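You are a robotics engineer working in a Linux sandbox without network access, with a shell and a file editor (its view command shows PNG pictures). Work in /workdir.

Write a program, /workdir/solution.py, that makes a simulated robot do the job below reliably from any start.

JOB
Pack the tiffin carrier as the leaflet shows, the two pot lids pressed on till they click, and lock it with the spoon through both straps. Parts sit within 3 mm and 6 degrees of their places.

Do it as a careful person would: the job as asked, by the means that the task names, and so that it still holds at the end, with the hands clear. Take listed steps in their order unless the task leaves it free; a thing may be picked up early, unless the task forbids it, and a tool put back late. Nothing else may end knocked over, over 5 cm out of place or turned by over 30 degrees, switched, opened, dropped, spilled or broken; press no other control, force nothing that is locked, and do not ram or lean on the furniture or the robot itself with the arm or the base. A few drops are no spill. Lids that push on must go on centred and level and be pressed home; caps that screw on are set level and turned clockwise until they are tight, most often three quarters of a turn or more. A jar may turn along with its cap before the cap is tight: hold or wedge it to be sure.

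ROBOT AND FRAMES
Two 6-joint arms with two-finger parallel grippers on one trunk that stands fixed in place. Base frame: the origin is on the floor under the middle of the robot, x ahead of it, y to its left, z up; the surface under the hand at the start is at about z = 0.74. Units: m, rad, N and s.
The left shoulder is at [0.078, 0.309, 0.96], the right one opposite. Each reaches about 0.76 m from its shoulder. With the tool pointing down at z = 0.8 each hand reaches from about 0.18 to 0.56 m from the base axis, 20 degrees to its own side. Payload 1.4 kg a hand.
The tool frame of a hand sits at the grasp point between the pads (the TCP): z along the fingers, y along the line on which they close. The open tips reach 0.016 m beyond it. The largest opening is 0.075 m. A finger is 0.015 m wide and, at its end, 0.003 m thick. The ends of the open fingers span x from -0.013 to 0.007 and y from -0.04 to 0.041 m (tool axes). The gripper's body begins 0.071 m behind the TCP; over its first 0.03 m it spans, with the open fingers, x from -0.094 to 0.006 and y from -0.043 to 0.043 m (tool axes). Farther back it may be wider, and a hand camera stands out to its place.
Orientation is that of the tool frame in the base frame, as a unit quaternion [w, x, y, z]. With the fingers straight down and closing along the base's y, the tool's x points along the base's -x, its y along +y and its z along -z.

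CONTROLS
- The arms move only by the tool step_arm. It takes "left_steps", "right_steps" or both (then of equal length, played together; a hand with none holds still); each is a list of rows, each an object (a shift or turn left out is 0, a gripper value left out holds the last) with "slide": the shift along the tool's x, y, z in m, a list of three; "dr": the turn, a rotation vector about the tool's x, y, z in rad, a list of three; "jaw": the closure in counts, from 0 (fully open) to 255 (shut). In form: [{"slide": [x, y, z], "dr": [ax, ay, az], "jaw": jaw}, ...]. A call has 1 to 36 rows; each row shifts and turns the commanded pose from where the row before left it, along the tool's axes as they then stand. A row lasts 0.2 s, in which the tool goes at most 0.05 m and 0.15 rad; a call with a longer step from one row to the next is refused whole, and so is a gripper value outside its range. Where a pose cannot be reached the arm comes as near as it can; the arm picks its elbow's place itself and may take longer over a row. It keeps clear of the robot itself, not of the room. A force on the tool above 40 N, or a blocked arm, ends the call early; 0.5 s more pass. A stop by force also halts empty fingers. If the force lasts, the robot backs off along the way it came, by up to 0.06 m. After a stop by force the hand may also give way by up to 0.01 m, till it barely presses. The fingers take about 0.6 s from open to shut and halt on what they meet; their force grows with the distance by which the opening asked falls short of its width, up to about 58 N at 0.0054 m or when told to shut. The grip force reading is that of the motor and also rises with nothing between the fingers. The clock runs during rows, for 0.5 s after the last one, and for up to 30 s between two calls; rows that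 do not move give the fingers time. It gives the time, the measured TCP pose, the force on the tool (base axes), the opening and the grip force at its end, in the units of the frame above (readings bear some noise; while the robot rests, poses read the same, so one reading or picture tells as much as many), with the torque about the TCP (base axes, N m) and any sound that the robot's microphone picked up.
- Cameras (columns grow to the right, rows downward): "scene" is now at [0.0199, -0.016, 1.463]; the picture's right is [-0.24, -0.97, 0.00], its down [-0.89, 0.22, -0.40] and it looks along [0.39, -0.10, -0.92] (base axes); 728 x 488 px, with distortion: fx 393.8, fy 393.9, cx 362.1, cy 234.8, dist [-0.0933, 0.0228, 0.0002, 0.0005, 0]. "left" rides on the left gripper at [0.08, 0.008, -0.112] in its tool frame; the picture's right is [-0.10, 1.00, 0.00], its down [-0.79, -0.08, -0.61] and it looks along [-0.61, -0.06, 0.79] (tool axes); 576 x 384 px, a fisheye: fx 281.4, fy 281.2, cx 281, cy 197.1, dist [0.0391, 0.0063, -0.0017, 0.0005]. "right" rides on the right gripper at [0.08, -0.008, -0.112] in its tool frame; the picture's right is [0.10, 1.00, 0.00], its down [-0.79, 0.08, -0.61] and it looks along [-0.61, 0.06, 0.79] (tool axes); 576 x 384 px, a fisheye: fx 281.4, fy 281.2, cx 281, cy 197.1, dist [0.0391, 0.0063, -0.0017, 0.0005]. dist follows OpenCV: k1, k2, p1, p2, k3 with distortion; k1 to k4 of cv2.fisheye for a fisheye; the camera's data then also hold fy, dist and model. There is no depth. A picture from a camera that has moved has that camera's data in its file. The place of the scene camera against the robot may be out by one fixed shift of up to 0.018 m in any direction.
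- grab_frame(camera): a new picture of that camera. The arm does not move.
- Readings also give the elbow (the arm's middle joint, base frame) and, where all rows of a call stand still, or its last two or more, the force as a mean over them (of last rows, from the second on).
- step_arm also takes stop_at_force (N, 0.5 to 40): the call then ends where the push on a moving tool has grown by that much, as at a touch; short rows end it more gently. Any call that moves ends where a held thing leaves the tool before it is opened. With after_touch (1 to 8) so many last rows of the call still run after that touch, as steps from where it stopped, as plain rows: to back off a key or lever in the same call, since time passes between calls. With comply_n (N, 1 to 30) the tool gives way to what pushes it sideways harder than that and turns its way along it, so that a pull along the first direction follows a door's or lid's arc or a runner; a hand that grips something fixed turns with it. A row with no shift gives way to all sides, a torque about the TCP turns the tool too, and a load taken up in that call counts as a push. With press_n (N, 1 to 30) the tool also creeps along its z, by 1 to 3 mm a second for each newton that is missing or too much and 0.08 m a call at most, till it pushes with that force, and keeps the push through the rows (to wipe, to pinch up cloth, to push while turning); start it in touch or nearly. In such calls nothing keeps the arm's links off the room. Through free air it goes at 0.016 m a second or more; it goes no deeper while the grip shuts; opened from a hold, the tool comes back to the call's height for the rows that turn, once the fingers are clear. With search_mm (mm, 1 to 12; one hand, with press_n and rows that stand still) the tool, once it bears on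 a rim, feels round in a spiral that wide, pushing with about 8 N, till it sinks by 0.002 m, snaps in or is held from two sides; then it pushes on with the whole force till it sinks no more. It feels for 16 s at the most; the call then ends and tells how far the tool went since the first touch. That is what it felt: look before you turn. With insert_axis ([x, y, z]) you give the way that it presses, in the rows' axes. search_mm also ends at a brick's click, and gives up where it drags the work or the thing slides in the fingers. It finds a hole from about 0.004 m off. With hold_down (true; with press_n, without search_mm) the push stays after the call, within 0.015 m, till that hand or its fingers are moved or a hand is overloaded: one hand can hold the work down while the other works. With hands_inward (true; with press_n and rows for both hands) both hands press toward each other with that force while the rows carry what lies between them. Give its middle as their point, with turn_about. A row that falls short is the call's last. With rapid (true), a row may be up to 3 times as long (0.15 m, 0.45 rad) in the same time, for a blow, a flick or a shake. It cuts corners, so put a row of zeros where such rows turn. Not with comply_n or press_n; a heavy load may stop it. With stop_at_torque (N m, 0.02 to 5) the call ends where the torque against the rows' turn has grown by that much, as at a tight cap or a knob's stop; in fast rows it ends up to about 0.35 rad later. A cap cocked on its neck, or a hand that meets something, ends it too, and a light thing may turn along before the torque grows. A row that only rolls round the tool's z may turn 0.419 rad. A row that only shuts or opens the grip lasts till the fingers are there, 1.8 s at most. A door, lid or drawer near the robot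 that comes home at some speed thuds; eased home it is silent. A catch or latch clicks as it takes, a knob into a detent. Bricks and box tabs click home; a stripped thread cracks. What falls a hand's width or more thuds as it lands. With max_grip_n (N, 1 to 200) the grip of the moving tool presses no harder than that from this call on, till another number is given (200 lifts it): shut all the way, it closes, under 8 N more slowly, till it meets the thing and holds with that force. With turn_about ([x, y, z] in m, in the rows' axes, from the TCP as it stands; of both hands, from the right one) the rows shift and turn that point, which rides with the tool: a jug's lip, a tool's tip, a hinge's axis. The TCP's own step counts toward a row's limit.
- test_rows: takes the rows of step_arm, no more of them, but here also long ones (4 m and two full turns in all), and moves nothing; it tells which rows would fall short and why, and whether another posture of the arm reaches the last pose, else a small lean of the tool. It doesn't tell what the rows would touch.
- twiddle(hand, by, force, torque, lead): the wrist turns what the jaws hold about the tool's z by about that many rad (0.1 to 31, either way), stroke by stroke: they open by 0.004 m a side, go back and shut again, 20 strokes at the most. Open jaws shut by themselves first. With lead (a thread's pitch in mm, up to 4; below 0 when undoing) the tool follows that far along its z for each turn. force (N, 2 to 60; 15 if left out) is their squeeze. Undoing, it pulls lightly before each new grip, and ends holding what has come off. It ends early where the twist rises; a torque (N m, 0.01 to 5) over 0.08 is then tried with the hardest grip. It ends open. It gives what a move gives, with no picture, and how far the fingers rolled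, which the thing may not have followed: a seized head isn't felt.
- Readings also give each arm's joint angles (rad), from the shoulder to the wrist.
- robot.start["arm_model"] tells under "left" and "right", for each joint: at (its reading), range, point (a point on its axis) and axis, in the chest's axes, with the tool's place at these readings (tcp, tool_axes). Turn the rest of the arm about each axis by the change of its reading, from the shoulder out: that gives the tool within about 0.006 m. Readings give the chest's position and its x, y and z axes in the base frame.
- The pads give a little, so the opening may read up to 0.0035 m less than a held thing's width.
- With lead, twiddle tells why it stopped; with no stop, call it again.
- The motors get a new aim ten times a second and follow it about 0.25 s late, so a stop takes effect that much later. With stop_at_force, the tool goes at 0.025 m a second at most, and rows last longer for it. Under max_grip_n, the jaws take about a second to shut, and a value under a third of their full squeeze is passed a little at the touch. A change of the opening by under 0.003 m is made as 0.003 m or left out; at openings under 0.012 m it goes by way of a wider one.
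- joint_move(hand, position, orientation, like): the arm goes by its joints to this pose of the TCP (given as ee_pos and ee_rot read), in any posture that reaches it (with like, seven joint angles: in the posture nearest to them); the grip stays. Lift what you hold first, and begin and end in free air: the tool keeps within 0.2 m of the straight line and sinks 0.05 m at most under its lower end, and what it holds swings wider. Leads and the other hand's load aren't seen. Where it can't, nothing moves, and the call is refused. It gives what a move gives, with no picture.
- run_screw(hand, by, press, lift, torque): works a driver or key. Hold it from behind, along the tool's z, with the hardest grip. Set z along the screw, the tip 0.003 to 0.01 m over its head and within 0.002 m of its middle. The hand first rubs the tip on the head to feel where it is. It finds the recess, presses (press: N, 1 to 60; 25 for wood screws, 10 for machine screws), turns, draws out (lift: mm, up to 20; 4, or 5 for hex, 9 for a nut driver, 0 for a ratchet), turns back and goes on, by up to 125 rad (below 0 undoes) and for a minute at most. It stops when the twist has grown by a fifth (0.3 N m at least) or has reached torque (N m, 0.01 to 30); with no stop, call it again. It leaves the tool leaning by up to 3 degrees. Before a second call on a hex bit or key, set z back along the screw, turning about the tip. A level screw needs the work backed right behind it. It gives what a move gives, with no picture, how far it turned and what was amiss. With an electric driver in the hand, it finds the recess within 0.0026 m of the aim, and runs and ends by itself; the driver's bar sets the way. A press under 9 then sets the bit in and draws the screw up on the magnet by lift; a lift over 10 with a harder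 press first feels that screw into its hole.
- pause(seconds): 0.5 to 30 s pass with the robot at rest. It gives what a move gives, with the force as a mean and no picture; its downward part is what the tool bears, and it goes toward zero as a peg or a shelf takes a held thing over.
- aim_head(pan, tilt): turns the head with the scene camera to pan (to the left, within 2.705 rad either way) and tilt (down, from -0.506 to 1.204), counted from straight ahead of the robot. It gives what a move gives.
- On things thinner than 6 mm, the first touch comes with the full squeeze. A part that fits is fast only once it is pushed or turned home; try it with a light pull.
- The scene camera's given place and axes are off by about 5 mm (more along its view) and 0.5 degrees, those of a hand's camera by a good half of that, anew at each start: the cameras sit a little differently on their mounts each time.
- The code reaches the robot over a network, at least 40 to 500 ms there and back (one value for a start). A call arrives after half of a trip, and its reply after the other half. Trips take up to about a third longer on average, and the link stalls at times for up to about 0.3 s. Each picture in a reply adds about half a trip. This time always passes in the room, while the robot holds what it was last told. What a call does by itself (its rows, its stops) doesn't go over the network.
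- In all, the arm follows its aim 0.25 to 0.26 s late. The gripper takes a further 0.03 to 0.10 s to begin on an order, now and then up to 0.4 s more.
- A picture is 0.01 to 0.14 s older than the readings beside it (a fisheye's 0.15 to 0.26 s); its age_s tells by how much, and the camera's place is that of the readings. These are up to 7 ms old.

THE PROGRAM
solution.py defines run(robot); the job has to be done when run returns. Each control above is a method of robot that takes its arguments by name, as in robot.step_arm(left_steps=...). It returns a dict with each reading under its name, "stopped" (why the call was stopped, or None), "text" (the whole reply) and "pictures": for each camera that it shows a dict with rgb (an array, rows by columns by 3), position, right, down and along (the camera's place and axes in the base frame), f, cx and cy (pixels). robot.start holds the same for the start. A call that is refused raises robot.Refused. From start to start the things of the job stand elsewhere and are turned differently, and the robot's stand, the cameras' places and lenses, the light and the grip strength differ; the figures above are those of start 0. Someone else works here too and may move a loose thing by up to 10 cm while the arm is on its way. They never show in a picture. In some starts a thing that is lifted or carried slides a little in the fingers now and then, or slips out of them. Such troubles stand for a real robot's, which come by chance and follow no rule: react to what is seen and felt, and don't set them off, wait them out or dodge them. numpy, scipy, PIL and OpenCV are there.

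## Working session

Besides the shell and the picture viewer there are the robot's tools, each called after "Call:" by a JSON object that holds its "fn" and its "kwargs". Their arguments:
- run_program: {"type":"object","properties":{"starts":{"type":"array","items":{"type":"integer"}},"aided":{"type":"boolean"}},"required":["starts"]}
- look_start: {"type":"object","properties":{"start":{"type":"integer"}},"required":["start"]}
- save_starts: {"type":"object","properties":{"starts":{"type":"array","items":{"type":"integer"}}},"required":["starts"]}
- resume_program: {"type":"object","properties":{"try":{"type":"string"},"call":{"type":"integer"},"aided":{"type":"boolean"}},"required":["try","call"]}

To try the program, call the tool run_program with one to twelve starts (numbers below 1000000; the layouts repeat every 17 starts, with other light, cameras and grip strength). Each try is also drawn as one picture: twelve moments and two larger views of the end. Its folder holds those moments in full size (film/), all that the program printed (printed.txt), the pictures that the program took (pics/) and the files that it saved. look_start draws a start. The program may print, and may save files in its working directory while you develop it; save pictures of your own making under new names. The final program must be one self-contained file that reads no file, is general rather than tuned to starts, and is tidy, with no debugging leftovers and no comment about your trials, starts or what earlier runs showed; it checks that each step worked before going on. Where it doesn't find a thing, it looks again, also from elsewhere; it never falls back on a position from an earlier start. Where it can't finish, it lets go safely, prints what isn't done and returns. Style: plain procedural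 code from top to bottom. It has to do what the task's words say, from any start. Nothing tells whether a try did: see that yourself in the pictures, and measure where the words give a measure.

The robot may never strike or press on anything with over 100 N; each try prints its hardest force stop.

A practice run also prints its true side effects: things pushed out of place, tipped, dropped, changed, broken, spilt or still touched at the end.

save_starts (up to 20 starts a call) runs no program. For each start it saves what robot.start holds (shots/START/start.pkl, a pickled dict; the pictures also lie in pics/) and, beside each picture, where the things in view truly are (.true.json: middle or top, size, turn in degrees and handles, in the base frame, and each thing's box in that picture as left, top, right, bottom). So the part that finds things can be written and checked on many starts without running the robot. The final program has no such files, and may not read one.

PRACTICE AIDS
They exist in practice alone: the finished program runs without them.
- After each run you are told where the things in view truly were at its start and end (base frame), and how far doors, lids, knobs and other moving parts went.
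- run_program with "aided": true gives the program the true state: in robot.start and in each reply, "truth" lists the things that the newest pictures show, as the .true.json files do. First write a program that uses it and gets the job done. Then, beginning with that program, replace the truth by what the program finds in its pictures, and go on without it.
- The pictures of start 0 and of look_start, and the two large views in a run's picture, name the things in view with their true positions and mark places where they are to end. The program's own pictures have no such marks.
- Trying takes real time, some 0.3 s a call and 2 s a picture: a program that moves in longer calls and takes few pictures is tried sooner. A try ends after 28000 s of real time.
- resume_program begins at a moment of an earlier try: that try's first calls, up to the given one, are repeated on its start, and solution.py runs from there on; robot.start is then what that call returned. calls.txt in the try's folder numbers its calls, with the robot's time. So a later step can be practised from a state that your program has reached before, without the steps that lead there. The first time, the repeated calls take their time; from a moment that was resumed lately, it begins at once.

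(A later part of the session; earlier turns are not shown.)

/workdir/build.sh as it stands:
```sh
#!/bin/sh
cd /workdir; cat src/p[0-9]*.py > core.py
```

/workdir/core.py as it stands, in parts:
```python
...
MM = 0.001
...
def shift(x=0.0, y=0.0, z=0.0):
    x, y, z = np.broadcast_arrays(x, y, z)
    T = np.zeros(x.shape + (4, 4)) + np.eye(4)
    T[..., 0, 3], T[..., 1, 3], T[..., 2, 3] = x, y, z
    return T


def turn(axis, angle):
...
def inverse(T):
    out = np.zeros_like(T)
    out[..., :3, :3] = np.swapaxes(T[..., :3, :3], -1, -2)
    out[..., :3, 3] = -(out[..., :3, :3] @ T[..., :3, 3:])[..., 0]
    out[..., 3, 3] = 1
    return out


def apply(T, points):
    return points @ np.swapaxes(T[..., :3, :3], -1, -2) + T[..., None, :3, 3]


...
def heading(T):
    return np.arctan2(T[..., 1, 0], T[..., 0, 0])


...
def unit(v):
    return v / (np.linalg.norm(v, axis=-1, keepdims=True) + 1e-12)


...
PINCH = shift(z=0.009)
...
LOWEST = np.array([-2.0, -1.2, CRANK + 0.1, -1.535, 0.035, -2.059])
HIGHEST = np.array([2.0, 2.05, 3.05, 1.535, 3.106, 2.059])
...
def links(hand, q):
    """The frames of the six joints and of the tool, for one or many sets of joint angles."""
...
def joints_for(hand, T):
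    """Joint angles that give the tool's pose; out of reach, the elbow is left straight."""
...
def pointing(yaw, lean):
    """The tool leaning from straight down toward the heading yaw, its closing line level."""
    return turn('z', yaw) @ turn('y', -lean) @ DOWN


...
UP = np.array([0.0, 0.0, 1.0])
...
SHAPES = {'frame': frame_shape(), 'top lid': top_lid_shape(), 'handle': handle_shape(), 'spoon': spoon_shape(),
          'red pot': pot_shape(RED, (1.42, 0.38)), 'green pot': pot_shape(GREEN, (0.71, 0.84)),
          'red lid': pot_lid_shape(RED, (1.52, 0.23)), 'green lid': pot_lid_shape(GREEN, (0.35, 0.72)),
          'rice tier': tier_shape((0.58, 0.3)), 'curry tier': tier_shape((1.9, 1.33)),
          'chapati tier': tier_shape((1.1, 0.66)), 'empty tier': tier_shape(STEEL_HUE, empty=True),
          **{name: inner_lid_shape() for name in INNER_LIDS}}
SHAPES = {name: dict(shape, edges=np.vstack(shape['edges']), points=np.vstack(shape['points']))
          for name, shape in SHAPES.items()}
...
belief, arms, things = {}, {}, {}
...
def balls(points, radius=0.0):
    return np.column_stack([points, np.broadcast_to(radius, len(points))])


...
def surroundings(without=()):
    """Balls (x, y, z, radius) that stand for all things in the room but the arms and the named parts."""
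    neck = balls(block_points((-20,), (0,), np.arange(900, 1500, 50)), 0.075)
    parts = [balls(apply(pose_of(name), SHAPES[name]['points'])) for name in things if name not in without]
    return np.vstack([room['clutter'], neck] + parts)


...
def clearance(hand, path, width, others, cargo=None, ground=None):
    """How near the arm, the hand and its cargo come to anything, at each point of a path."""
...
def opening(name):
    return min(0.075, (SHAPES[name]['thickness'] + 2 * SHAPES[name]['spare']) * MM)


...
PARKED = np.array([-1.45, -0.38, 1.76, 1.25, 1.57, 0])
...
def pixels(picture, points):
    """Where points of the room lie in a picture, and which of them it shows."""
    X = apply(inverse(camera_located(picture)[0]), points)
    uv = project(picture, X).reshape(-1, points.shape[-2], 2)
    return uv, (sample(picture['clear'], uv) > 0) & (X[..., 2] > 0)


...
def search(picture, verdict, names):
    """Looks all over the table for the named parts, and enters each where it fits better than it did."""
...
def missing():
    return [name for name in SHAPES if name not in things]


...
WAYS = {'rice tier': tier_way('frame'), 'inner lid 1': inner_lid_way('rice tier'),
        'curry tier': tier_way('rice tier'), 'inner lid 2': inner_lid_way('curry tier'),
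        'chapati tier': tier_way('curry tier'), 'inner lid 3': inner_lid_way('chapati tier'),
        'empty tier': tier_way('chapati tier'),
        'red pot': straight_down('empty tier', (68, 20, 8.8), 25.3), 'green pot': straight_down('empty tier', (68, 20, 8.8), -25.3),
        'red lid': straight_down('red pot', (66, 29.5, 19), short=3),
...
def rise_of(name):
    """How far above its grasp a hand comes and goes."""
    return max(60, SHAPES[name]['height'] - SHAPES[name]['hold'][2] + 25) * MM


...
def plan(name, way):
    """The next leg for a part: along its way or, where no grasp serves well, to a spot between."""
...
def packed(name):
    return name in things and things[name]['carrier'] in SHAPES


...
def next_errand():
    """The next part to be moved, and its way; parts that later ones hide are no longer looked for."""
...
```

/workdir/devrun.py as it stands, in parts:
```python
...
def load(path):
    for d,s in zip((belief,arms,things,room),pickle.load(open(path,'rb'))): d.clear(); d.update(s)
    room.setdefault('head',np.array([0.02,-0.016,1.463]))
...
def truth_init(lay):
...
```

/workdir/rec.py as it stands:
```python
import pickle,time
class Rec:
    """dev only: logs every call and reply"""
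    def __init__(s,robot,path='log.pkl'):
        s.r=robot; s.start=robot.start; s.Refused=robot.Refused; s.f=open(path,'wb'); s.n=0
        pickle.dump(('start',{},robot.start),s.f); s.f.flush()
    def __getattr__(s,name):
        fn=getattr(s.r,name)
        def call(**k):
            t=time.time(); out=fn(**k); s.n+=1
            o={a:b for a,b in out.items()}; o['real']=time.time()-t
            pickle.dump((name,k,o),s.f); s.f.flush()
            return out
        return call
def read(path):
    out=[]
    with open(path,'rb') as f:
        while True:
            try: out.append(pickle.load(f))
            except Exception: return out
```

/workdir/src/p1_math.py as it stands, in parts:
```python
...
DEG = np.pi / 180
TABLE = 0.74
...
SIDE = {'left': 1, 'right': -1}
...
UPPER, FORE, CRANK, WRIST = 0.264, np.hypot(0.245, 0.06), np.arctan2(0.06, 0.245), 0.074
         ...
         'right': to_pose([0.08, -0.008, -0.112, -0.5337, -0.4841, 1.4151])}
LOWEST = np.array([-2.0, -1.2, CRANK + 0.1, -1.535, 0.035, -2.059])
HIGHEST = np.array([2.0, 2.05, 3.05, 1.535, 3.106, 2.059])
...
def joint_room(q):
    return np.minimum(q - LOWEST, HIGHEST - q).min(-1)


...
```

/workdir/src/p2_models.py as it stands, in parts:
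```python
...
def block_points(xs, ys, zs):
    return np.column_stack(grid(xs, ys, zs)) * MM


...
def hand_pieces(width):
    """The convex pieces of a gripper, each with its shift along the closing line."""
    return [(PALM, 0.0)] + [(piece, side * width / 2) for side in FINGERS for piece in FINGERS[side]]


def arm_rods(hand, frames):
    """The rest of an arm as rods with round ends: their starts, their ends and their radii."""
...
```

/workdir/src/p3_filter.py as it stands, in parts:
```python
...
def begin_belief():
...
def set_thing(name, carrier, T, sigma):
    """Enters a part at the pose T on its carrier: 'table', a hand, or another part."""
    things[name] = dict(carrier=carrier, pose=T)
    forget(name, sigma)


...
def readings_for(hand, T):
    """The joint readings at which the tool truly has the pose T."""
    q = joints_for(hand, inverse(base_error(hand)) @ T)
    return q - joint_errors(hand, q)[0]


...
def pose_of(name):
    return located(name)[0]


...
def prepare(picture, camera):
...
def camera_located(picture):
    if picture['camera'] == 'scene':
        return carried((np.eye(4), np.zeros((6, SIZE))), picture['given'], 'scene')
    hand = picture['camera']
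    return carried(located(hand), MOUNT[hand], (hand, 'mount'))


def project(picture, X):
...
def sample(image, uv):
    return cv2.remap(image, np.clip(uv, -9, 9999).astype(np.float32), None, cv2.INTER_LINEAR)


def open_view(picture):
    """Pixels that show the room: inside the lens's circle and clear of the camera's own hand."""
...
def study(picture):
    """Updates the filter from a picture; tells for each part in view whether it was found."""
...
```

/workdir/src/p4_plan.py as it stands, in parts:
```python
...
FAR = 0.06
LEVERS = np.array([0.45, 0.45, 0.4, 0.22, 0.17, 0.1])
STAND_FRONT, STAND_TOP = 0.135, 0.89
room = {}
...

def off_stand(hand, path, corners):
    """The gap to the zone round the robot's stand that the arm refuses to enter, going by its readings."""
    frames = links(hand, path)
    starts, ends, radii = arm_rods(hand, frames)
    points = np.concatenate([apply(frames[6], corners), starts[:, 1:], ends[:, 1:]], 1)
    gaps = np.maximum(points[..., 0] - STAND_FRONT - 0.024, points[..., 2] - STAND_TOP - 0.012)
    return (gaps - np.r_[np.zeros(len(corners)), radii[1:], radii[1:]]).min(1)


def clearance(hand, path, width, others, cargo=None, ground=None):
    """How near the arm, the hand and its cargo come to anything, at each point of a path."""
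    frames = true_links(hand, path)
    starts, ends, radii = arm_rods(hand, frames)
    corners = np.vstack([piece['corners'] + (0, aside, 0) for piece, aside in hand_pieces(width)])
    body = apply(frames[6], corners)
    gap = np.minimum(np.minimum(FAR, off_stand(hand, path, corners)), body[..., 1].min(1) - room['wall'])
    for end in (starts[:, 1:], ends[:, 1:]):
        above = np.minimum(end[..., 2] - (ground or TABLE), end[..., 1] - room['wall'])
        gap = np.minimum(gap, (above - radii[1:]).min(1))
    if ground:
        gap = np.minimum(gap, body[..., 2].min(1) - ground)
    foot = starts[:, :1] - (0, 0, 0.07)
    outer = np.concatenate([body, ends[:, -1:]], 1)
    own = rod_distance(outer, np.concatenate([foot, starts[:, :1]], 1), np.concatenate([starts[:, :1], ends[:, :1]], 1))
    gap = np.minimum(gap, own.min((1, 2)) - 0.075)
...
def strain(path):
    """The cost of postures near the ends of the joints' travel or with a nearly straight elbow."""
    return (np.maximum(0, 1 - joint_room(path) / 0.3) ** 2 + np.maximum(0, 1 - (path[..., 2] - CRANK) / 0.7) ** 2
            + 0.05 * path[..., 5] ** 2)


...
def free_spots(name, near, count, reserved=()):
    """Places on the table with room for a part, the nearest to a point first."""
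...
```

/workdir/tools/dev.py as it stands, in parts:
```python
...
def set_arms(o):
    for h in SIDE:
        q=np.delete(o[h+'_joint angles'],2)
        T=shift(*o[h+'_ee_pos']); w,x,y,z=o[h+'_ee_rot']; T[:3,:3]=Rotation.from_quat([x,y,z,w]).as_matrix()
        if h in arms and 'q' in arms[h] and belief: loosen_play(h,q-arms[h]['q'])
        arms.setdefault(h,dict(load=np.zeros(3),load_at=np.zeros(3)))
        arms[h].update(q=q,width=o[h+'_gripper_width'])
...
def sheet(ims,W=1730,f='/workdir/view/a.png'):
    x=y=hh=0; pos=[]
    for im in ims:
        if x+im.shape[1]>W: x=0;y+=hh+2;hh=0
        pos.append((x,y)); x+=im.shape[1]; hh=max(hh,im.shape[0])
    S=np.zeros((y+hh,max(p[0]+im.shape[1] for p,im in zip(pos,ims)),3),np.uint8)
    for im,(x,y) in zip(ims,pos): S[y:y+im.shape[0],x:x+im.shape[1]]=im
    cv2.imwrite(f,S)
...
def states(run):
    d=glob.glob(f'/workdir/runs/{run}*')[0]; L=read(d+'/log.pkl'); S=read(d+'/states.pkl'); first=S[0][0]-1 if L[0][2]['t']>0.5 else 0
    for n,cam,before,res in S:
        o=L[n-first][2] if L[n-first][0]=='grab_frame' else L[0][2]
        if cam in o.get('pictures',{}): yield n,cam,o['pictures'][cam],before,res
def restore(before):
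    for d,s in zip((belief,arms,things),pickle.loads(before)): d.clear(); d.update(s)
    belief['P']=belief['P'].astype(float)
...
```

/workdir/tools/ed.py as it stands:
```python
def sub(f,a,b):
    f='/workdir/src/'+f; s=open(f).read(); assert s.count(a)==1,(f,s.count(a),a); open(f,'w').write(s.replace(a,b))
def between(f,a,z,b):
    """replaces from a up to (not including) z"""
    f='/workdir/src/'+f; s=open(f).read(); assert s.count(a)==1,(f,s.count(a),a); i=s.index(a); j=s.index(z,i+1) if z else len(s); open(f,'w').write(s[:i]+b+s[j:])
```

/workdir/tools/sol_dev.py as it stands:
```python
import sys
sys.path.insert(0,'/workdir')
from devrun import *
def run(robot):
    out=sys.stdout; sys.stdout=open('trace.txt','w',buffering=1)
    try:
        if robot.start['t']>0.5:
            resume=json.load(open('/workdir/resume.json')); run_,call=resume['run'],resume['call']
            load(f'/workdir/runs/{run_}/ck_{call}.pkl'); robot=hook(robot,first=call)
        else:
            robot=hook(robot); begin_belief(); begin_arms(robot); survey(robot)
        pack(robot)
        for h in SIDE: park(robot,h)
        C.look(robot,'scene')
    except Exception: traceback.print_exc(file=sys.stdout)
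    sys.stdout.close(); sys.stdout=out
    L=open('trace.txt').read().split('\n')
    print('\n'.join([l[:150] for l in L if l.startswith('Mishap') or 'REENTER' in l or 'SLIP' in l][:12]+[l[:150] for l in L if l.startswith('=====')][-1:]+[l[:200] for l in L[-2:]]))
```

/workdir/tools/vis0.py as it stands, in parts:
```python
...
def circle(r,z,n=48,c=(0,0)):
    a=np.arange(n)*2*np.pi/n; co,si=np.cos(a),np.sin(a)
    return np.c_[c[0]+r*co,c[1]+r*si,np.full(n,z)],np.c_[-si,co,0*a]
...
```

Call:
{"fn": "run_program", "kwargs": {"starts": [52]}}

```text
start 52: the program ran to its end; ended at 36 s after 125 calls; force stops 0; side effects: none; picture: runs/024_start52/film.png
truly, at the start (base frame, m): tiffin frame middle [0.391, 0.005, 0.854], turned -90.0 degrees; rice tier middle [0.539, 0.062, 0.765], turned -99.0 degrees; inner lid middle [0.288, -0.135, 0.747], turned 91.0 degrees; curry tier middle [0.49, 0.315, 0.765], turned -90.0 degrees; inner lid middle [0.401, -0.31, 0.747], turned -99.0 degrees; chapati tier middle [0.312, 0.178, 0.765], turned 29.0 degrees; inner lid middle [0.533, -0.136, 0.747], turned -89.0 degrees; empty tier middle [0.3, 0.342, 0.765], turned -2.0 degrees; green chutney pot middle [0.466, 0.425, 0.753], turned 34.0 degrees; red pickle pot middle [0.632, 0.327, 0.753], turned -130.0 degrees; top lid middle [0.358, -0.447, 0.75], turned -172.0 degrees; carrying handle middle [0.281, 0.005, 0.764], turned -88.0 degrees; locking spoon middle [0.5, -0.385, 0.756], turned -91.0 degrees; green pot lid middle [0.193, -0.183, 0.745], turned -84.0 degrees; red pot lid middle [0.197, -0.022, 0.745], turned -81.0 degrees
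truly, at the end (base frame, m): tiffin frame middle [0.391, 0.005, 0.854], turned -90.0 degrees; rice tier middle [0.539, 0.062, 0.765], turned -99.0 degrees; inner lid middle [0.288, -0.135, 0.747], turned 91.0 degrees; curry tier middle [0.49, 0.315, 0.765], turned -90.0 degrees; inner lid middle [0.401, -0.31, 0.747], turned -99.0 degrees; chapati tier middle [0.312, 0.178, 0.765], turned 29.0 degrees; inner lid middle [0.533, -0.136, 0.747], turned -89.0 degrees; empty tier middle [0.3, 0.342, 0.765], turned -2.0 degrees; green chutney pot middle [0.466, 0.425, 0.753], turned 34.0 degrees; red pickle pot middle [0.632, 0.327, 0.753], turned -130.0 degrees; top lid middle [0.358, -0.447, 0.75], turned -172.0 degrees; carrying handle middle [0.281, 0.005, 0.764], turned -88.0 degrees; locking spoon middle [0.5, -0.385, 0.756], turned -91.0 degrees; green pot lid middle [0.193, -0.183, 0.745], turned -84.0 degrees; red pot lid middle [0.197, -0.022, 0.745], turned -81.0 degrees; spoon rest middle [0.501, -0.381, 0.748], turned -91.0 degrees
118
```

```bash
cd /workdir; cp tools/sol_dev.py solution.py; cd tools; cat > n2.py <<'E'
from dev import *
import re
out=pickle.load(open('../runs/024_start52/probe.pkl','rb'))
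corners=np.vstack([piece['corners']+(0,aside,0) for piece,aside in hand_pieces(0.055)])
D=[]
for Ts,yaw,lean,text in out:
    m=re.search(r'\(row (\d+): ([^;]*);',text)
    if not m or int(m[1])<3 or 'body' not in m[2]: print('skip',yaw,lean,Ts[0,2,3],text[-130:] if not m else m[0]); continue
    T=Ts[int(m[1])-2]; T=shift(0.001)@T; q=joints_for('right',T[None]); fr=links('right',q); s,e,r=arm_rods('right',fr)
    P=apply(fr[6],corners)[0]; g=np.maximum(P[:,0]-0.135,P[:,2]-0.89); k=np.argmin(g)
    gr=np.minimum(*[np.maximum(a[0,1:,0]-0.135,a[0,1:,2]-0.89)-r[1:] for a in (s,e)])
    D.append((T,q[0]))
    print(f'z{T[2,3]:.2f} yaw{yaw:4d} lean{lean:4d} x {T[0,3]*1e3:.0f}  body {g[k]*1e3:.0f} at {(corners[k]*1e3).round()}  rod{np.argmin(gr)+1} {gr.min()*1e3:.0f}')
pickle.dump(D,open('zone.pkl','wb'))
E
python n2.py | grep -v "^z0.81" | head -75
```

```text
z0.74 yaw -50 lean -48 x 171  body 2 at [  7. -30.  16.]  rod8 30
z0.74 yaw -50 lean -40 x 177  body 9 at [  7. -30.  16.]  rod8 23
z0.74 yaw -50 lean -32 x 183  body 16 at [  7. -30.  16.]  rod8 16
z0.74 yaw -50 lean -24 x 189  body 23 at [  7. -30.  16.]  rod8 9
z0.74 yaw -50 lean -12 x 197  body 25 at [  7. -54. -68.]  rod8 -2
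z0.74 yaw -50 lean   0 x 233  body 52 at [  7. -54. -68.]  rod8 17
z0.74 yaw -50 lean  16 x 259  body 66 at [  7. -54. -68.]  rod8 25
z0.74 yaw -50 lean  32 x 273  body 69 at [  7. -54. -68.]  rod8 26
skip -25 -48 0.745 every row is in reach
z0.74 yaw -25 lean -40 x 151  body -11 at [  7. -30.  16.]  rod8 2
z0.74 yaw -25 lean -32 x 159  body -2 at [  7. -30.  16.]  rod8 -8
z0.74 yaw -25 lean -24 x 169  body 10 at [  7. -30.  16.]  rod8 -17
skip -25 -12 0.745 every row is in reach
z0.74 yaw -25 lean   0 x 251  body 87 at [  7. -54. -68.]  rod8 15
z0.74 yaw -25 lean  16 x 287  body 106 at [  7. -54. -68.]  rod8 24
z0.74 yaw -25 lean  32 x 305  body 106 at [  7. -43. -84.]  rod8 24
skip 0 -48 0.745 every row is in reach
skip 0 -40 0.745 every row is in reach
skip 0 -32 0.745 every row is in reach
skip 0 -24 0.745 every row is in reach
skip 0 -12 0.745 every row is in reach
z0.74 yaw   0 lean   0 x 255  body 113 at [  7. -43. -84.]  rod8 14
z0.74 yaw   0 lean  16 x 293  body 128 at [  7. -43. -84.]  rod8 23
z0.74 yaw   0 lean  32 x 313  body 128 at [  7. -43. -84.]  rod8 23
z0.74 yaw  25 lean -40 x 153  body -9 at [ 7. 30. 16.]  rod8 11
z0.74 yaw  25 lean -32 x 161  body 0 at [ 7. 30. 16.]  rod8 0
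z0.74 yaw  25 lean -24 x 169  body 10 at [ 7. 30. 16.]  rod8 -10
skip 25 -12 0.745 every row is in reach
z0.74 yaw  25 lean   0 x 245  body 81 at [  7.  54. -68.]  rod8 16
z0.74 yaw  25 lean  16 x 281  body 100 at [  7.  54. -68.]  rod8 25
z0.74 yaw  25 lean  32 x 299  body 100 at [  7.  43. -84.]  rod8 25
skip 50 -40 0.745 (row 1: joint 4 at its end (1 is at the shoulder);
z0.74 yaw  50 lean -32 x 185  body 18 at [ 7. 30. 16.]  rod8 30
z0.74 yaw  50 lean -24 x 191  body 25 at [ 7. 30. 16.]  rod8 23
z0.74 yaw  50 lean -12 x 197  body 25 at [  7.  54. -68.]  rod8 11
z0.74 yaw  50 lean   0 x 221  body 40 at [  7.  54. -68.]  rod8 18
z0.74 yaw  50 lean  16 x 245  body 52 at [  7.  54. -68.]  rod8 23
z0.74 yaw  50 lean  32 x 259  body 55 at [  7.  54. -68.]  rod8 24
skip 75 -40 0.745 (row 1: joint 4 at its end (1 is at the shoulder);
z0.74 yaw  75 lean -32 x 205  body 25 at [  7.  54. -68.]  rod8 57
z0.74 yaw  75 lean -24 x 207  body 25 at [  7.  54. -68.]  rod8 53
z0.74 yaw  75 lean -12 x 209  body 23 at [  7.  54. -68.]  rod8 48
z0.74 yaw  75 lean   0 x 213  body 24 at [  7.  54. -68.]  rod8 45
z0.74 yaw  75 lean  16 x 217  body 23 at [  7.  54. -68.]  rod8 41
z0.74 yaw  75 lean  32 x 221  body 22 at [  7.  54. -68.]  rod8 40
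z0.74 yaw 100 lean -40 x 219  body 10 at [-96.  54. -68.]  rod5 28
z0.74 yaw 100 lean -32 x 219  body 10 at [-96.  54. -68.]  rod5 31
z0.74 yaw 100 lean -24 x 221  body 12 at [-96.  54. -68.]  rod5 36
z0.74 yaw 100 lean -12 x 231  body 24 at [-96.  54. -68.]  rod2 50
z0.74 yaw 100 lean   0 x 229  body 24 at [-96.  54. -68.]  rod5 56
z0.74 yaw 100 lean  16 x 225  body 24 at [-96.  54. -68.]  rod5 57
z0.74 yaw 100 lean  32 x 221  body 24 at [-96.  54. -68.]  rod2 50
z0.74 yaw 125 lean -48 x 283  body 38 at [-96.  54. -68.]  rod5 24
z0.74 yaw 125 lean -40 x 275  body 28 at [-96.  54. -68.]  rod5 24
z0.74 yaw 125 lean -32 x 261  body 14 at [-96.  54. -68.]  rod5 20
z0.74 yaw 125 lean -24 x 255  body 9 at [-96.  54. -68.]  rod5 25
z0.74 yaw 125 lean -12 x 261  body 19 at [-96.  54. -68.]  rod2 47
z0.74 yaw 125 lean   0 x 255  body 20 at [-96.  54. -68.]  rod6 54
z0.74 yaw 125 lean  16 x 245  body 23 at [-96.  54. -68.]  rod6 60
z0.74 yaw 125 lean  32 x 231  body 24 at [-92.  50. -45.]  rod6 64
skip -50 16 0.81 every row is in reach
skip -25 16 0.81 every row is in reach
skip 0 16 0.81 every row is in reach
skip 25 -40 0.81 (row 1: joint 4 at its end (1 is at the shoulder);
skip 25 16 0.81 every row is in reach
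```

```bash
cd /workdir/tools; python - <<'E'
from dev import *
ims=[]
for run,calls in (('023_start56',(790,791)),('023_start61',(939,))):
  for n,cam,pic,before,res in states(run):
    if n in calls:
        restore(before); p=prepare(pic,cam); study(p); sc=1.5 if cam!='scene' else 1.2
        im=cv2.resize((255*(p['rgb'][:,:,::-1]/255.)**0.45).astype(np.uint8),None,fx=sc,fy=sc,interpolation=cv2.INTER_CUBIC)
        for (x,z),col in (((135,890),(0,255,0)),((135,800),(0,255,255)),((135,740),(0,0,255))):
            uv,sh=pixels(p,block_points((x,),range(-500,500,20),(z,)))
            for u in uv[0][sh[0]]: cv2.circle(im,tuple((u*sc).round().astype(int)),1,col,-1)
        ims.append(im if cam=='scene' else im[::-1,::-1][200:,400:].copy())
sheet(ims)
E
```

```text
(no output)
```

View /workdir/view/a.png

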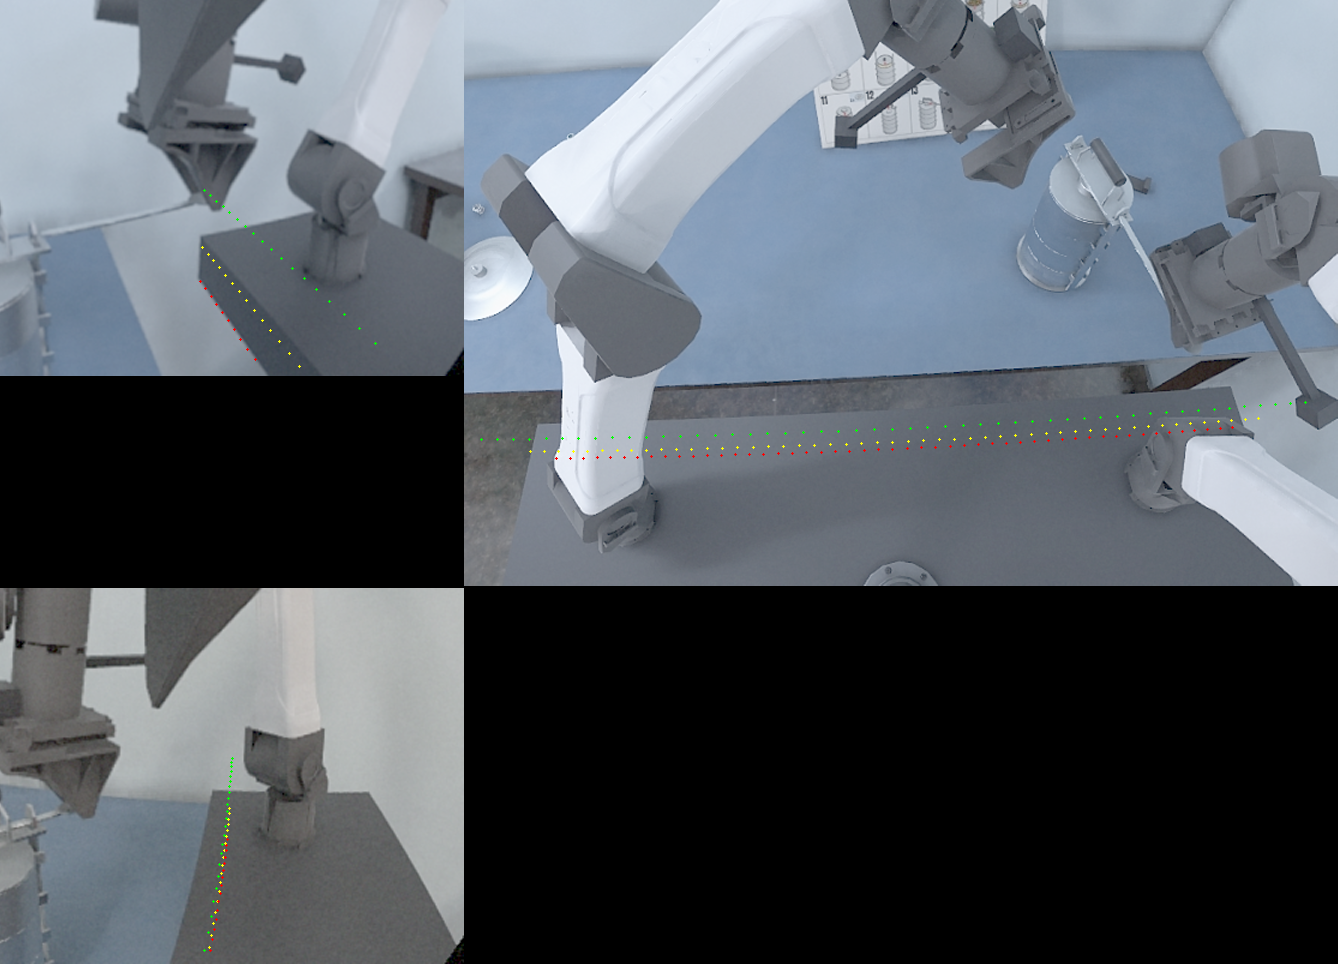

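```bash
cd /workdir/tools; python - <<'E'
from dev import *
P=[]
for run in ('023_start56','023_start61','023_start58'):
  k=0
  for n,cam,pic,before,res in states(run):
    k+=1
    if (n>100 and k%9==0) or n in (790,939):
        restore(before); p=prepare(pic,cam); p['clear']=open_view(p); P.append((p,camera_located(p)[0]))
xs=np.arange(0.08,0.22,0.002); zs=np.arange(0.72,0.95,0.002); ys=np.arange(-0.42,0.42,0.03)
S=np.zeros((len(zs),len(xs))); Nn=np.zeros_like(S); used=0
for p,E in P:
    G=np.stack(np.meshgrid(zs,xs,ys,indexing='ij'),-1)[...,[1,2,0]].reshape(-1,len(ys),3)
    X=apply(inverse(E),G); uv=project(p,X); ok=(sample(p['clear'],uv)>0)&(X[...,2]>0.02)
    if ok.mean()<0.05: continue
    used+=1
    t=unit(project(p,apply(inverse(E),G+(0,1e-3,0)))-uv); nrm=t[...,::-1]*(1,-1)
    g=np.log(p['image'].mean(-1)+3).astype(np.float32); d=np.abs(sample(g,uv+nrm)-sample(g,uv-nrm))
    w=0.15 if p['camera']=='scene' else 1
    S+=w*(np.tanh(d/0.08)*ok).sum(-1).reshape(S.shape); Nn+=w*ok.sum(-1).reshape(S.shape)
S/=Nn+5; print(used)
pk=np.argwhere((S>=cv2.dilate(S.astype(np.float32),np.ones((7,7)))-1e-6)); pk=sorted(pk,key=lambda a:-S[tuple(a)])[:6]
for i,j in pk: print(round(xs[j],3),round(zs[i],3),S[i,j].round(2))
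cv2.imwrite('../view/a.png',cv2.resize((255*(S-S.min())/(S.max()-S.min())).astype(np.uint8)[::-1],None,fx=4,fy=4))
E
```

```text
140
0.186 0.882 0.6
0.162 0.854 0.58
0.196 0.848 0.55
0.172 0.8 0.55
0.218 0.794 0.51
0.19 0.832 0.49
```

```bash
cd /workdir/tools; python - <<'E'
from dev import *
from scipy.optimize import least_squares
V={}
for n,cam,pic,before,res in states('023_start56'):
    if n in (790,791):
        restore(before); p=prepare(pic,cam); V[n]=(p,inverse(camera_located(p)[0]))
f=lambda n,X: project(V[n][0],apply(V[n][1],np.array([X])))[0]
r=least_squares(lambda X: np.r_[f(790,X)-(575-400,383-290.7),f(791,X)-(637.5,322.5)],[0.15,-0.45,0.85]); print(r.x*1e3,r.fun)
r2=least_squares(lambda z: f(790,(r.x[0],r.x[1],z[0]))-(575-399.3,383-320),[0.8]); print(r2.x*1e3,r2.fun)
r3=least_squares(lambda a: f(791,(a[0],a[1],r.x[2]))-(60.8,353.3),[0.15,0.4]); print(r3.x*1e3)
E
python n2.py | grep "^z0.81" | cut -c1-80 | awk 'NR%2'
```

```text
[ 167.41 -431.81  856.88] [-0.19 -0.16  0.11 -0.16]
[791.58] [0.64 0.04]
[158.82 438.35]
z0.81 yaw -50 lean -48 x 195  body 26 at [  7. -30.  16.]  rod8 54
z0.81 yaw -50 lean -32 x 193  body 26 at [  7. -30.  16.]  rod8 48
z0.81 yaw -50 lean -12 x 195  body 23 at [  7. -54. -68.]  rod8 36
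z0.81 yaw -50 lean  32 x 263  body 59 at [  7. -54. -68.]  rod8 16
z0.81 yaw -25 lean -40 x 187  body 25 at [  7. -30.  16.]  rod8 48
z0.81 yaw -25 lean -24 x 185  body 26 at [  7. -30.  16.]  rod8 45
z0.81 yaw -25 lean   0 x 187  body 23 at [  7. -54. -68.]  rod8 20
z0.81 yaw   0 lean -48 x 177  body 25 at [ 7. 28. 16.]  rod8 53
z0.81 yaw   0 lean -32 x 175  body 26 at [ 7. 28. 16.]  rod8 48
z0.81 yaw   0 lean -12 x 171  body 26 at [  7. -28.  16.]  rod8 36
z0.81 yaw   0 lean  32 x 307  body 122 at [  7. -43. -84.]  rod8 17
z0.81 yaw  25 lean -24 x 185  body 26 at [ 7. 30. 16.]  rod8 45
z0.81 yaw  25 lean   0 x 187  body 23 at [  7.  54. -68.]  rod8 20
z0.81 yaw  50 lean -32 x 193  body 26 at [ 7. 30. 16.]  rod8 48
z0.81 yaw  50 lean -12 x 197  body 25 at [  7.  54. -68.]  rod8 36
z0.81 yaw  50 lean  16 x 209  body 16 at [  7.  54. -68.]  rod8 -9
z0.81 yaw  75 lean -32 x 205  body 25 at [  7.  54. -68.]  rod8 57
z0.81 yaw  75 lean -12 x 207  body 21 at [  7.  54. -68.]  rod8 46
z0.81 yaw  75 lean  16 x 215  body 21 at [  7.  54. -68.]  rod8 39
z0.81 yaw 100 lean -40 x 233  body 24 at [-96.  54. -68.]  rod5 42
z0.81 yaw 100 lean -24 x 231  body 22 at [-96.  54. -68.]  rod5 46
z0.81 yaw 100 lean   0 x 223  body 18 at [-96.  54. -68.]  rod5 50
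z0.81 yaw 100 lean  32 x 207  body 14 at [-92.  50. -45.]  rod5 44
z0.81 yaw 125 lean -40 x 269  body 22 at [-96.  54. -68.]  rod5 18
z0.81 yaw 125 lean -24 x 267  body 21 at [-96.  54. -68.]  rod5 37
z0.81 yaw 125 lean   0 x 245  body 10 at [-96.  54. -68.]  rod6 44
z0.81 yaw 125 lean  32 x 207  body 7 at [-92.  50. -45.]  rod6 40
```

```bash
cd /workdir/tools
python - <<'E'
from ed import *
sub('p4_plan.py','STAND_FRONT, STAND_TOP = 0.135, 0.89','STAND_FRONT, STAND_TOP = 0.16, 0.86')
between('p4_plan.py','def off_stand','def clearance','''def off_stand(hand, frames, corners):
    """The gap between an arm and the slab that the robot's shoulders stand on."""
    starts, ends, radii = arm_rods(hand, frames)
    points = np.concatenate([apply(frames[6], corners), starts[:, 1:], ends[:, 1:]], 1)
    gaps = np.maximum(points[..., 0] - STAND_FRONT, points[..., 2] - STAND_TOP) - 0.003
    return (gaps - np.r_[np.zeros(len(corners)), radii[1:], radii[1:]]).min(1)


''')
sub('p4_plan.py','''    gap = np.minimum(np.minimum(FAR, off_stand(hand, path, corners)), body[..., 1].min(1) - room['wall'])
''','''    gap = np.minimum(off_stand(hand, frames, corners), off_stand(hand, links(hand, path), corners))
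    gap = np.minimum(np.minimum(gap, FAR), body[..., 1].min(1) - room['wall'])
''')
sub('p4_plan.py','''    return (np.maximum(0, 1 - joint_room(path) / 0.3) ** 2 + np.maximum(0, 1 - (path[..., 2] - CRANK) / 0.7) ** 2
''','''    return (np.maximum(0, 1 - joint_room(path) / 0.3) ** 2 + np.maximum(0, 4.5 - (path[..., 2] - CRANK) / 0.2) ** 2
''')
sub('p1_math.py','CRANK + 0.1, -1.535','CRANK + 0.35, -1.535')
E
cd ..; ./build.sh; cd tools; cat > s9.py <<'E'
"""plans for all parts per layout, with the least elbow bend"""
import sys; sys.path.insert(0,'/workdir')
from devrun import *
import dev
for lay in eval(sys.argv[1]):
    begin_belief(); dev.set_arms(pickle.load(open(f'/workdir/shots/{lay}/start.pkl','rb')))
    room.update(ground=TABLE+0.04,wall=-0.66); truth_init(lay)
    for h in SIDE: arms[h].update(q=PARKED)
    if missing():
        extra={2:{'red pot':(0.747,0.279)}}.get(lay,{})
        for n,p in extra.items(): set_thing(n,'table',shift(*p),0.001)
    print(lay,'missing',missing(),end=': ',flush=True); t0=time.time(); legs=0
    for n in missing():
        set_thing(n,WAYS[n][-1]['reference'],WAYS[n][-1]['pose'],0.001) if False else set_thing(n,'table',shift(*free_spots(n,(0.4,0.2),1)[0]),0.001)
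    while not packed('spoon') and legs<40:
        name,way=next_errand(); legs+=1
        try: leg=plan(name,way)
        except Trouble as e: print('FAIL',name,end=' '); set_thing(name,way[-1]['reference'],way[-1]['pose'],0.001); continue
        h=leg['hand']; q=readings_for(h,shift(z=np.array([rise_of(name),0]))@leg['start']@leg['grasp']); b=(q[:,2]-CRANK).min()
        if b<0.75 or leg['cost']>3.5 or name=='spoon': print(f"{name[:3]}{name[-1]} {h[0]} c{leg['cost']:.1f} l{np.arctan2(*( (leg['grasp'][:3,:3].T@UP)[[0,2]]*-1))/DEG:.0f} b{b:.2f} >{leg['way'][-1]['reference'][:3]} |",end=' ',flush=True)
        at=leg['way'][-1]; set_thing(name,at['reference'],inverse(pose_of(at['reference']))@leg['end'],0.001)
    print(f'legs {legs} {time.time()-t0:.0f}s',flush=True)
E
export OMP_NUM_THREADS=1; (python s9.py "range(0,17,2)" > /tmp/a.txt 2>&1 &  python s9.py "range(1,17,2)" > /tmp/b.txt 2>&1; wait); cat /tmp/a.txt /tmp/b.txt
```

```text
0 missing []: FAIL inner lid 1 FAIL curry tier FAIL inner lid 2 FAIL chapati tier FAIL empty tier FAIL top lid spon r c1.1 l24 b0.79 >tab | spon r c1.2 l8 b0.94 >fra | legs 19 18s
2 missing []: FAIL red pot spon r c3.5 l16 b0.58 >tab | spon r c1.1 l8 b1.46 >fra | legs 23 18s
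4 missing []: FAIL inner lid 2 FAIL chapati tier FAIL empty tier FAIL red pot FAIL spoon legs 19 18s
6 missing []: spon r c1.8 l-8 b1.16 >fra | legs 21 18s
8 missing []: gret l c1.4 l24 b0.74 >tab | spon r c1.3 l0 b0.94 >fra | legs 21 21s
10 missing []: FAIL inner lid 2 FAIL chapati tier FAIL empty tier gret l c1.5 l24 b0.72 >tab | spon r c1.2 l8 b1.11 >fra | legs 21 18s
12 missing []: FAIL inner lid 1 FAIL curry tier FAIL inner lid 2 FAIL chapati tier FAIL empty tier spon r c2.0 l-8 b0.90 >fra | legs 18 27s
14 missing []: FAIL inner lid 2 FAIL chapati tier inn3 r c3.8 l32 b0.72 >cha | FAIL empty tier redt l c4.3 l48 b0.95 >tab | FAIL spoon legs 20 16s
16 missing []: FAIL inner lid 1 FAIL curry tier FAIL inner lid 2 FAIL chapati tier FAIL empty tier FAIL top lid spon r c3.4 l-8 b0.64 >fra | legs 18 26s
1 missing []: FAIL inner lid 2 FAIL chapati tier FAIL empty tier spon r c1.3 l-0 b1.04 >fra | legs 21 30s
3 missing []: FAIL inner lid 2 FAIL chapati tier inn3 r c4.2 l48 b0.83 >tab | FAIL empty tier gret l c4.4 l48 b0.83 >tab | spon r c1.4 l0 b0.94 >fra | legs 21 15s
5 missing []: frae r c1.5 l24 b0.72 >tab | redt l c5.2 l48 b0.71 >tab | spon r c2.7 l24 b0.71 >tab | spon r c1.0 l8 b1.55 >fra | legs 24 19s
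7 missing []: FAIL inner lid 1 FAIL curry tier FAIL inner lid 2 FAIL chapati tier FAIL inner lid 3 FAIL empty tier FAIL top lid spon r c2.4 l-8 b0.78 >fra | legs 19 20s
9 missing []: FAIL inner lid 1 FAIL curry tier FAIL inner lid 2 FAIL chapati tier FAIL empty tier spon r c1.6 l32 b0.93 >tab | spon r c1.2 l8 b1.08 >fra | legs 19 28s
11 missing []: FAIL inner lid 2 FAIL chapati tier FAIL empty tier FAIL top lid spon r c2.5 l-8 b0.76 >fra | legs 20 18s
13 missing []: curr l c6.7 l56 b0.87 >tab | FAIL empty tier FAIL spoon legs 20 21s
15 missing []: FAIL inner lid 2 FAIL chapati tier FAIL empty tier spon r c3.5 l-16 b0.58 >tab | spon r c1.2 l8 b1.08 >fra | legs 20 21s
```

```bash
cd /workdir/tools; sed -i "s/set_thing(name,at\['reference'\],inverse(pose_of(at\['reference'\]))@leg\['end'\],0.001)/set_thing(name,at['reference'],at['pose'],0.001)/" s9.py; export OMP_NUM_THREADS=1; (python s9.py "range(0,17,2)" > /tmp/a.txt 2>&1 &  python s9.py "range(1,17,2)" > /tmp/b.txt 2>&1; wait); cat /tmp/a.txt /tmp/b.txt
```

```text
0 missing []: spon r c1.1 l24 b0.79 >tab | spon r c1.2 l8 b0.94 >fra | legs 21 18s
2 missing []: FAIL red pot spon r c3.5 l16 b0.58 >tab | spon r c1.1 l8 b1.46 >fra | legs 23 19s
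4 missing []: FAIL red pot FAIL spoon legs 20 17s
6 missing []: spon r c1.8 l-8 b1.16 >fra | legs 21 17s
8 missing []: gret l c1.4 l24 b0.74 >tab | spon r c1.3 l0 b0.94 >fra | legs 21 21s
10 missing []: gret l c1.5 l24 b0.72 >tab | spon r c1.2 l8 b1.11 >fra | legs 22 23s
12 missing []: spon r c2.0 l-8 b0.90 >fra | legs 18 23s
14 missing []: inn3 r c2.2 l32 b0.72 >cha | redt l c4.3 l48 b0.95 >tab | FAIL spoon legs 21 16s
16 missing []: FAIL top lid spon r c3.4 l-8 b0.64 >fra | legs 19 26s
1 missing []: spon r c1.3 l-0 b1.04 >fra | legs 21 30s
3 missing []: inn3 r c4.6 l48 b0.83 >cha | gret l c4.4 l48 b0.83 >tab | spon r c1.4 l0 b0.94 >fra | legs 21 15s
5 missing []: frae r c1.5 l24 b0.72 >tab | redt l c5.2 l48 b0.71 >tab | spon r c2.7 l24 b0.71 >tab | spon r c1.0 l8 b1.55 >fra | legs 24 19s
7 missing []: FAIL inner lid 3 spon r c2.4 l-8 b0.78 >fra | legs 21 18s
9 missing []: spon r c1.6 l32 b0.93 >tab | spon r c1.2 l8 b1.08 >fra | legs 19 26s
11 missing []: spon r c2.5 l-8 b0.76 >fra | legs 20 18s
13 missing []: curr l c6.7 l56 b0.87 >tab | FAIL spoon legs 20 20s
15 missing []: spon r c3.5 l-16 b0.58 >tab | spon r c1.2 l8 b1.08 >fra | legs 21 20s
```

```bash
cd /workdir/tools; cat > n3.py <<'E'
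import sys; sys.path.insert(0,'/workdir')
from devrun import *
import dev
np.set_printoptions(precision=2)
for lay,name,leans in ((2,'red pot',range(44,64,3)),(4,'red pot',range(44,64,3)),(7,'inner lid 3',range(36,60,4)),(16,'top lid',range(-8,40,8)),(4,'spoon',range(-40,41,10)),(13,'spoon',range(-40,41,10)),(14,'spoon',range(-40,41,10)),(15,'spoon',range(-40,41,10))):
    begin_belief(); dev.set_arms(pickle.load(open(f'/workdir/shots/{lay}/start.pkl','rb')))
    room.update(ground=TABLE+0.04,wall=-0.66); truth_init(lay)
    if name not in things: set_thing(name,'table',shift(0.747,0.279),0.001)
    T=pose_of(name); print(lay,name,T[:3,3],heading(T)/DEG); h='left' if T[1,3]>0 else 'right'; sh=SHAPES[name]
    for n in list(things):
        if n!=name: things.pop(n)
    others=surroundings((name,)); own=balls(apply(T,sh['points']))
    for lean in leans:
        best=[]
        for yaw in (range(0,360,10) if name!='spoon' else (0,180)):
          for roll in ((0,) if name!='spoon' else (-8,8)):
            G=T@shift(*np.array(sh['hold'])*MM)@turn('x',roll*DEG)@pointing(yaw*DEG,lean*DEG)@inverse(PINCH)
            q=readings_for(h,shift(z=np.array([0.06,0.03,0]))@G); b=q[:,2]-CRANK
            if np.delete(np.minimum(q-LOWEST,HIGHEST-q),2,1).min()>0.03: best.append((b.min(),yaw,*b,clearance(h,q,opening(name),others).min()*1e3,clearance(h,q[-1:],opening(name),own)[0]*1e3))
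        if best: print('  ',lean,np.array(max(best)[1:]))
E
python n3.py
```

```text
2 red pot [0.75 0.28 0.74] 0.0
   44 [80.   -0.01 -0.01 -0.01 27.09 27.09]
   47 [80.   -0.01 -0.01 -0.01 20.17 20.17]
   50 [ 0.    0.35  0.4   0.41 18.16  4.99]
   53 [ 0.    0.53  0.56  0.56 10.07  4.99]
   56 [0.   0.67 0.68 0.68 1.98 1.98]
   59 [ 0.    0.77  0.78  0.77 -6.11 -6.11]
   62 [  0.     0.86   0.86   0.84 -14.18 -14.18]
4 red pot [0.75 0.33 0.74] 6.0
   44 [80.   -0.01 -0.01 -0.01 26.94 26.94]
   47 [80.   -0.01 -0.01 -0.01 20.04 20.04]
   50 [ 0.    0.36  0.41  0.42 18.16  4.99]
   53 [ 0.    0.54  0.57  0.57 10.07  4.99]
   56 [0.   0.67 0.69 0.68 1.98 1.98]
   59 [ 0.    0.77  0.78  0.77 -6.11 -6.11]
   62 [  0.     0.86   0.86   0.85 -14.18 -14.18]
7 inner lid 3 [ 0.71 -0.37  0.74] 177.0
   36 [260.    -0.01  -0.01  -0.01  39.14  38.28]
   40 [180.     0.34   0.41   0.44   4.94   9.6 ]
   44 [180.     0.6    0.64   0.65   7.59   9.6 ]
   48 [180.     0.78   0.8    0.8   13.51   9.6 ]
   52 [180.     0.91   0.93   0.92   2.76   2.76]
   56 [180.     1.02   1.03   1.02  -8.03  -8.03]
16 top lid [ 0.4  -0.67  0.74] 119.0
   -8 [310.     0.94   0.98   1.01 -92.68 -92.67]
   0 [ 310.      0.82    0.87    0.91 -109.98 -109.97]
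   8 [ 310.      0.66    0.73    0.77 -125.67 -125.66]
   16 [190.     0.89   0.94   0.98 -95.51 -95.5 ]
   24 [190.     1.16   1.21   1.23 -85.37 -85.36]
   32 [190.     1.39   1.43   1.45 -75.52 -75.51]
4 spoon [ 0.59 -0.41  0.75] -88.0
   -40 [180.     0.71   0.72   0.71 -23.5   -5.38]
   -30 [180.     0.68   0.71   0.72 -21.76   6.43]
   -20 [180.     0.62   0.67   0.69 -18.97   6.42]
   -10 [180.     0.5    0.57   0.6  -18.12   6.42]
   0 [180.     0.26   0.38   0.44  -4.25   6.43]
   10 [180.    -0.01  -0.01  -0.01  22.38   5.12]
   20 [ 0.    0.28  0.39  0.46 19.79  6.42]
   30 [ 0.    0.53  0.6   0.64 -7.24  6.41]
   40 [  0.     0.66   0.71   0.74 -14.58   6.41]
13 spoon [ 0.6  -0.46  0.75] -94.0
   -40 [180.     0.5    0.52   0.5  -43.59  -5.38]
   -30 [180.     0.49   0.52   0.53 -42.41   6.44]
   -20 [180.     0.42   0.48   0.51 -37.21   6.43]
   -10 [180.     0.25   0.36   0.41  -8.72   6.43]
   0 [ 0.   -0.01 -0.01 -0.01 30.06  1.6 ]
   10 [180.    -0.01  -0.01  -0.01   2.34   0.3 ]
   20 [ 0.   -0.01 -0.01  0.2  27.4   6.43]
   30 [ 0.    0.29  0.4   0.46 17.91  6.42]
   40 [  0.     0.47   0.54   0.57 -13.52   6.42]
14 spoon [ 0.56 -0.32  0.75] -83.0
   -40 [180.     1.05   1.06   1.06 -13.78  -5.38]
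   -30 [180.     1.07   1.09   1.09 -13.5    6.43]
   -20 [180.     1.05   1.08   1.1  -14.05   6.41]
   -10 [180.     1.01   1.05   1.07 -15.38   6.41]
   0 [180.     0.94   0.99   1.02 -16.73   6.41]
   10 [  0.     0.83   0.88   0.92 -21.02   6.41]
   20 [  0.     0.94   0.99   1.02 -18.7    6.4 ]
   30 [  0.     1.02   1.07   1.09 -15.69   6.4 ]
   40 [  0.     1.07   1.11   1.13 -12.83   6.4 ]
15 spoon [ 0.62 -0.44  0.75] -126.0
   -40 [  0.     0.58   0.59   0.59 -27.03 -27.02]
   -30 [ 0.    0.61  0.64  0.65 -6.07 -6.06]
   -20 [ 0.    0.6   0.64  0.67 18.06  6.43]
   -10 [0.   0.54 0.6  0.64 9.48 6.42]
   0 [ 0.    0.42  0.51  0.56 -5.91  6.42]
   10 [180.     0.13   0.31   0.39  -4.71   6.43]
   20 [180.     0.43   0.52   0.57   3.11   6.41]
   30 [180.     0.56   0.63   0.67   4.7    6.41]
   40 [180.     0.63   0.68   0.71  10.     6.41]
```

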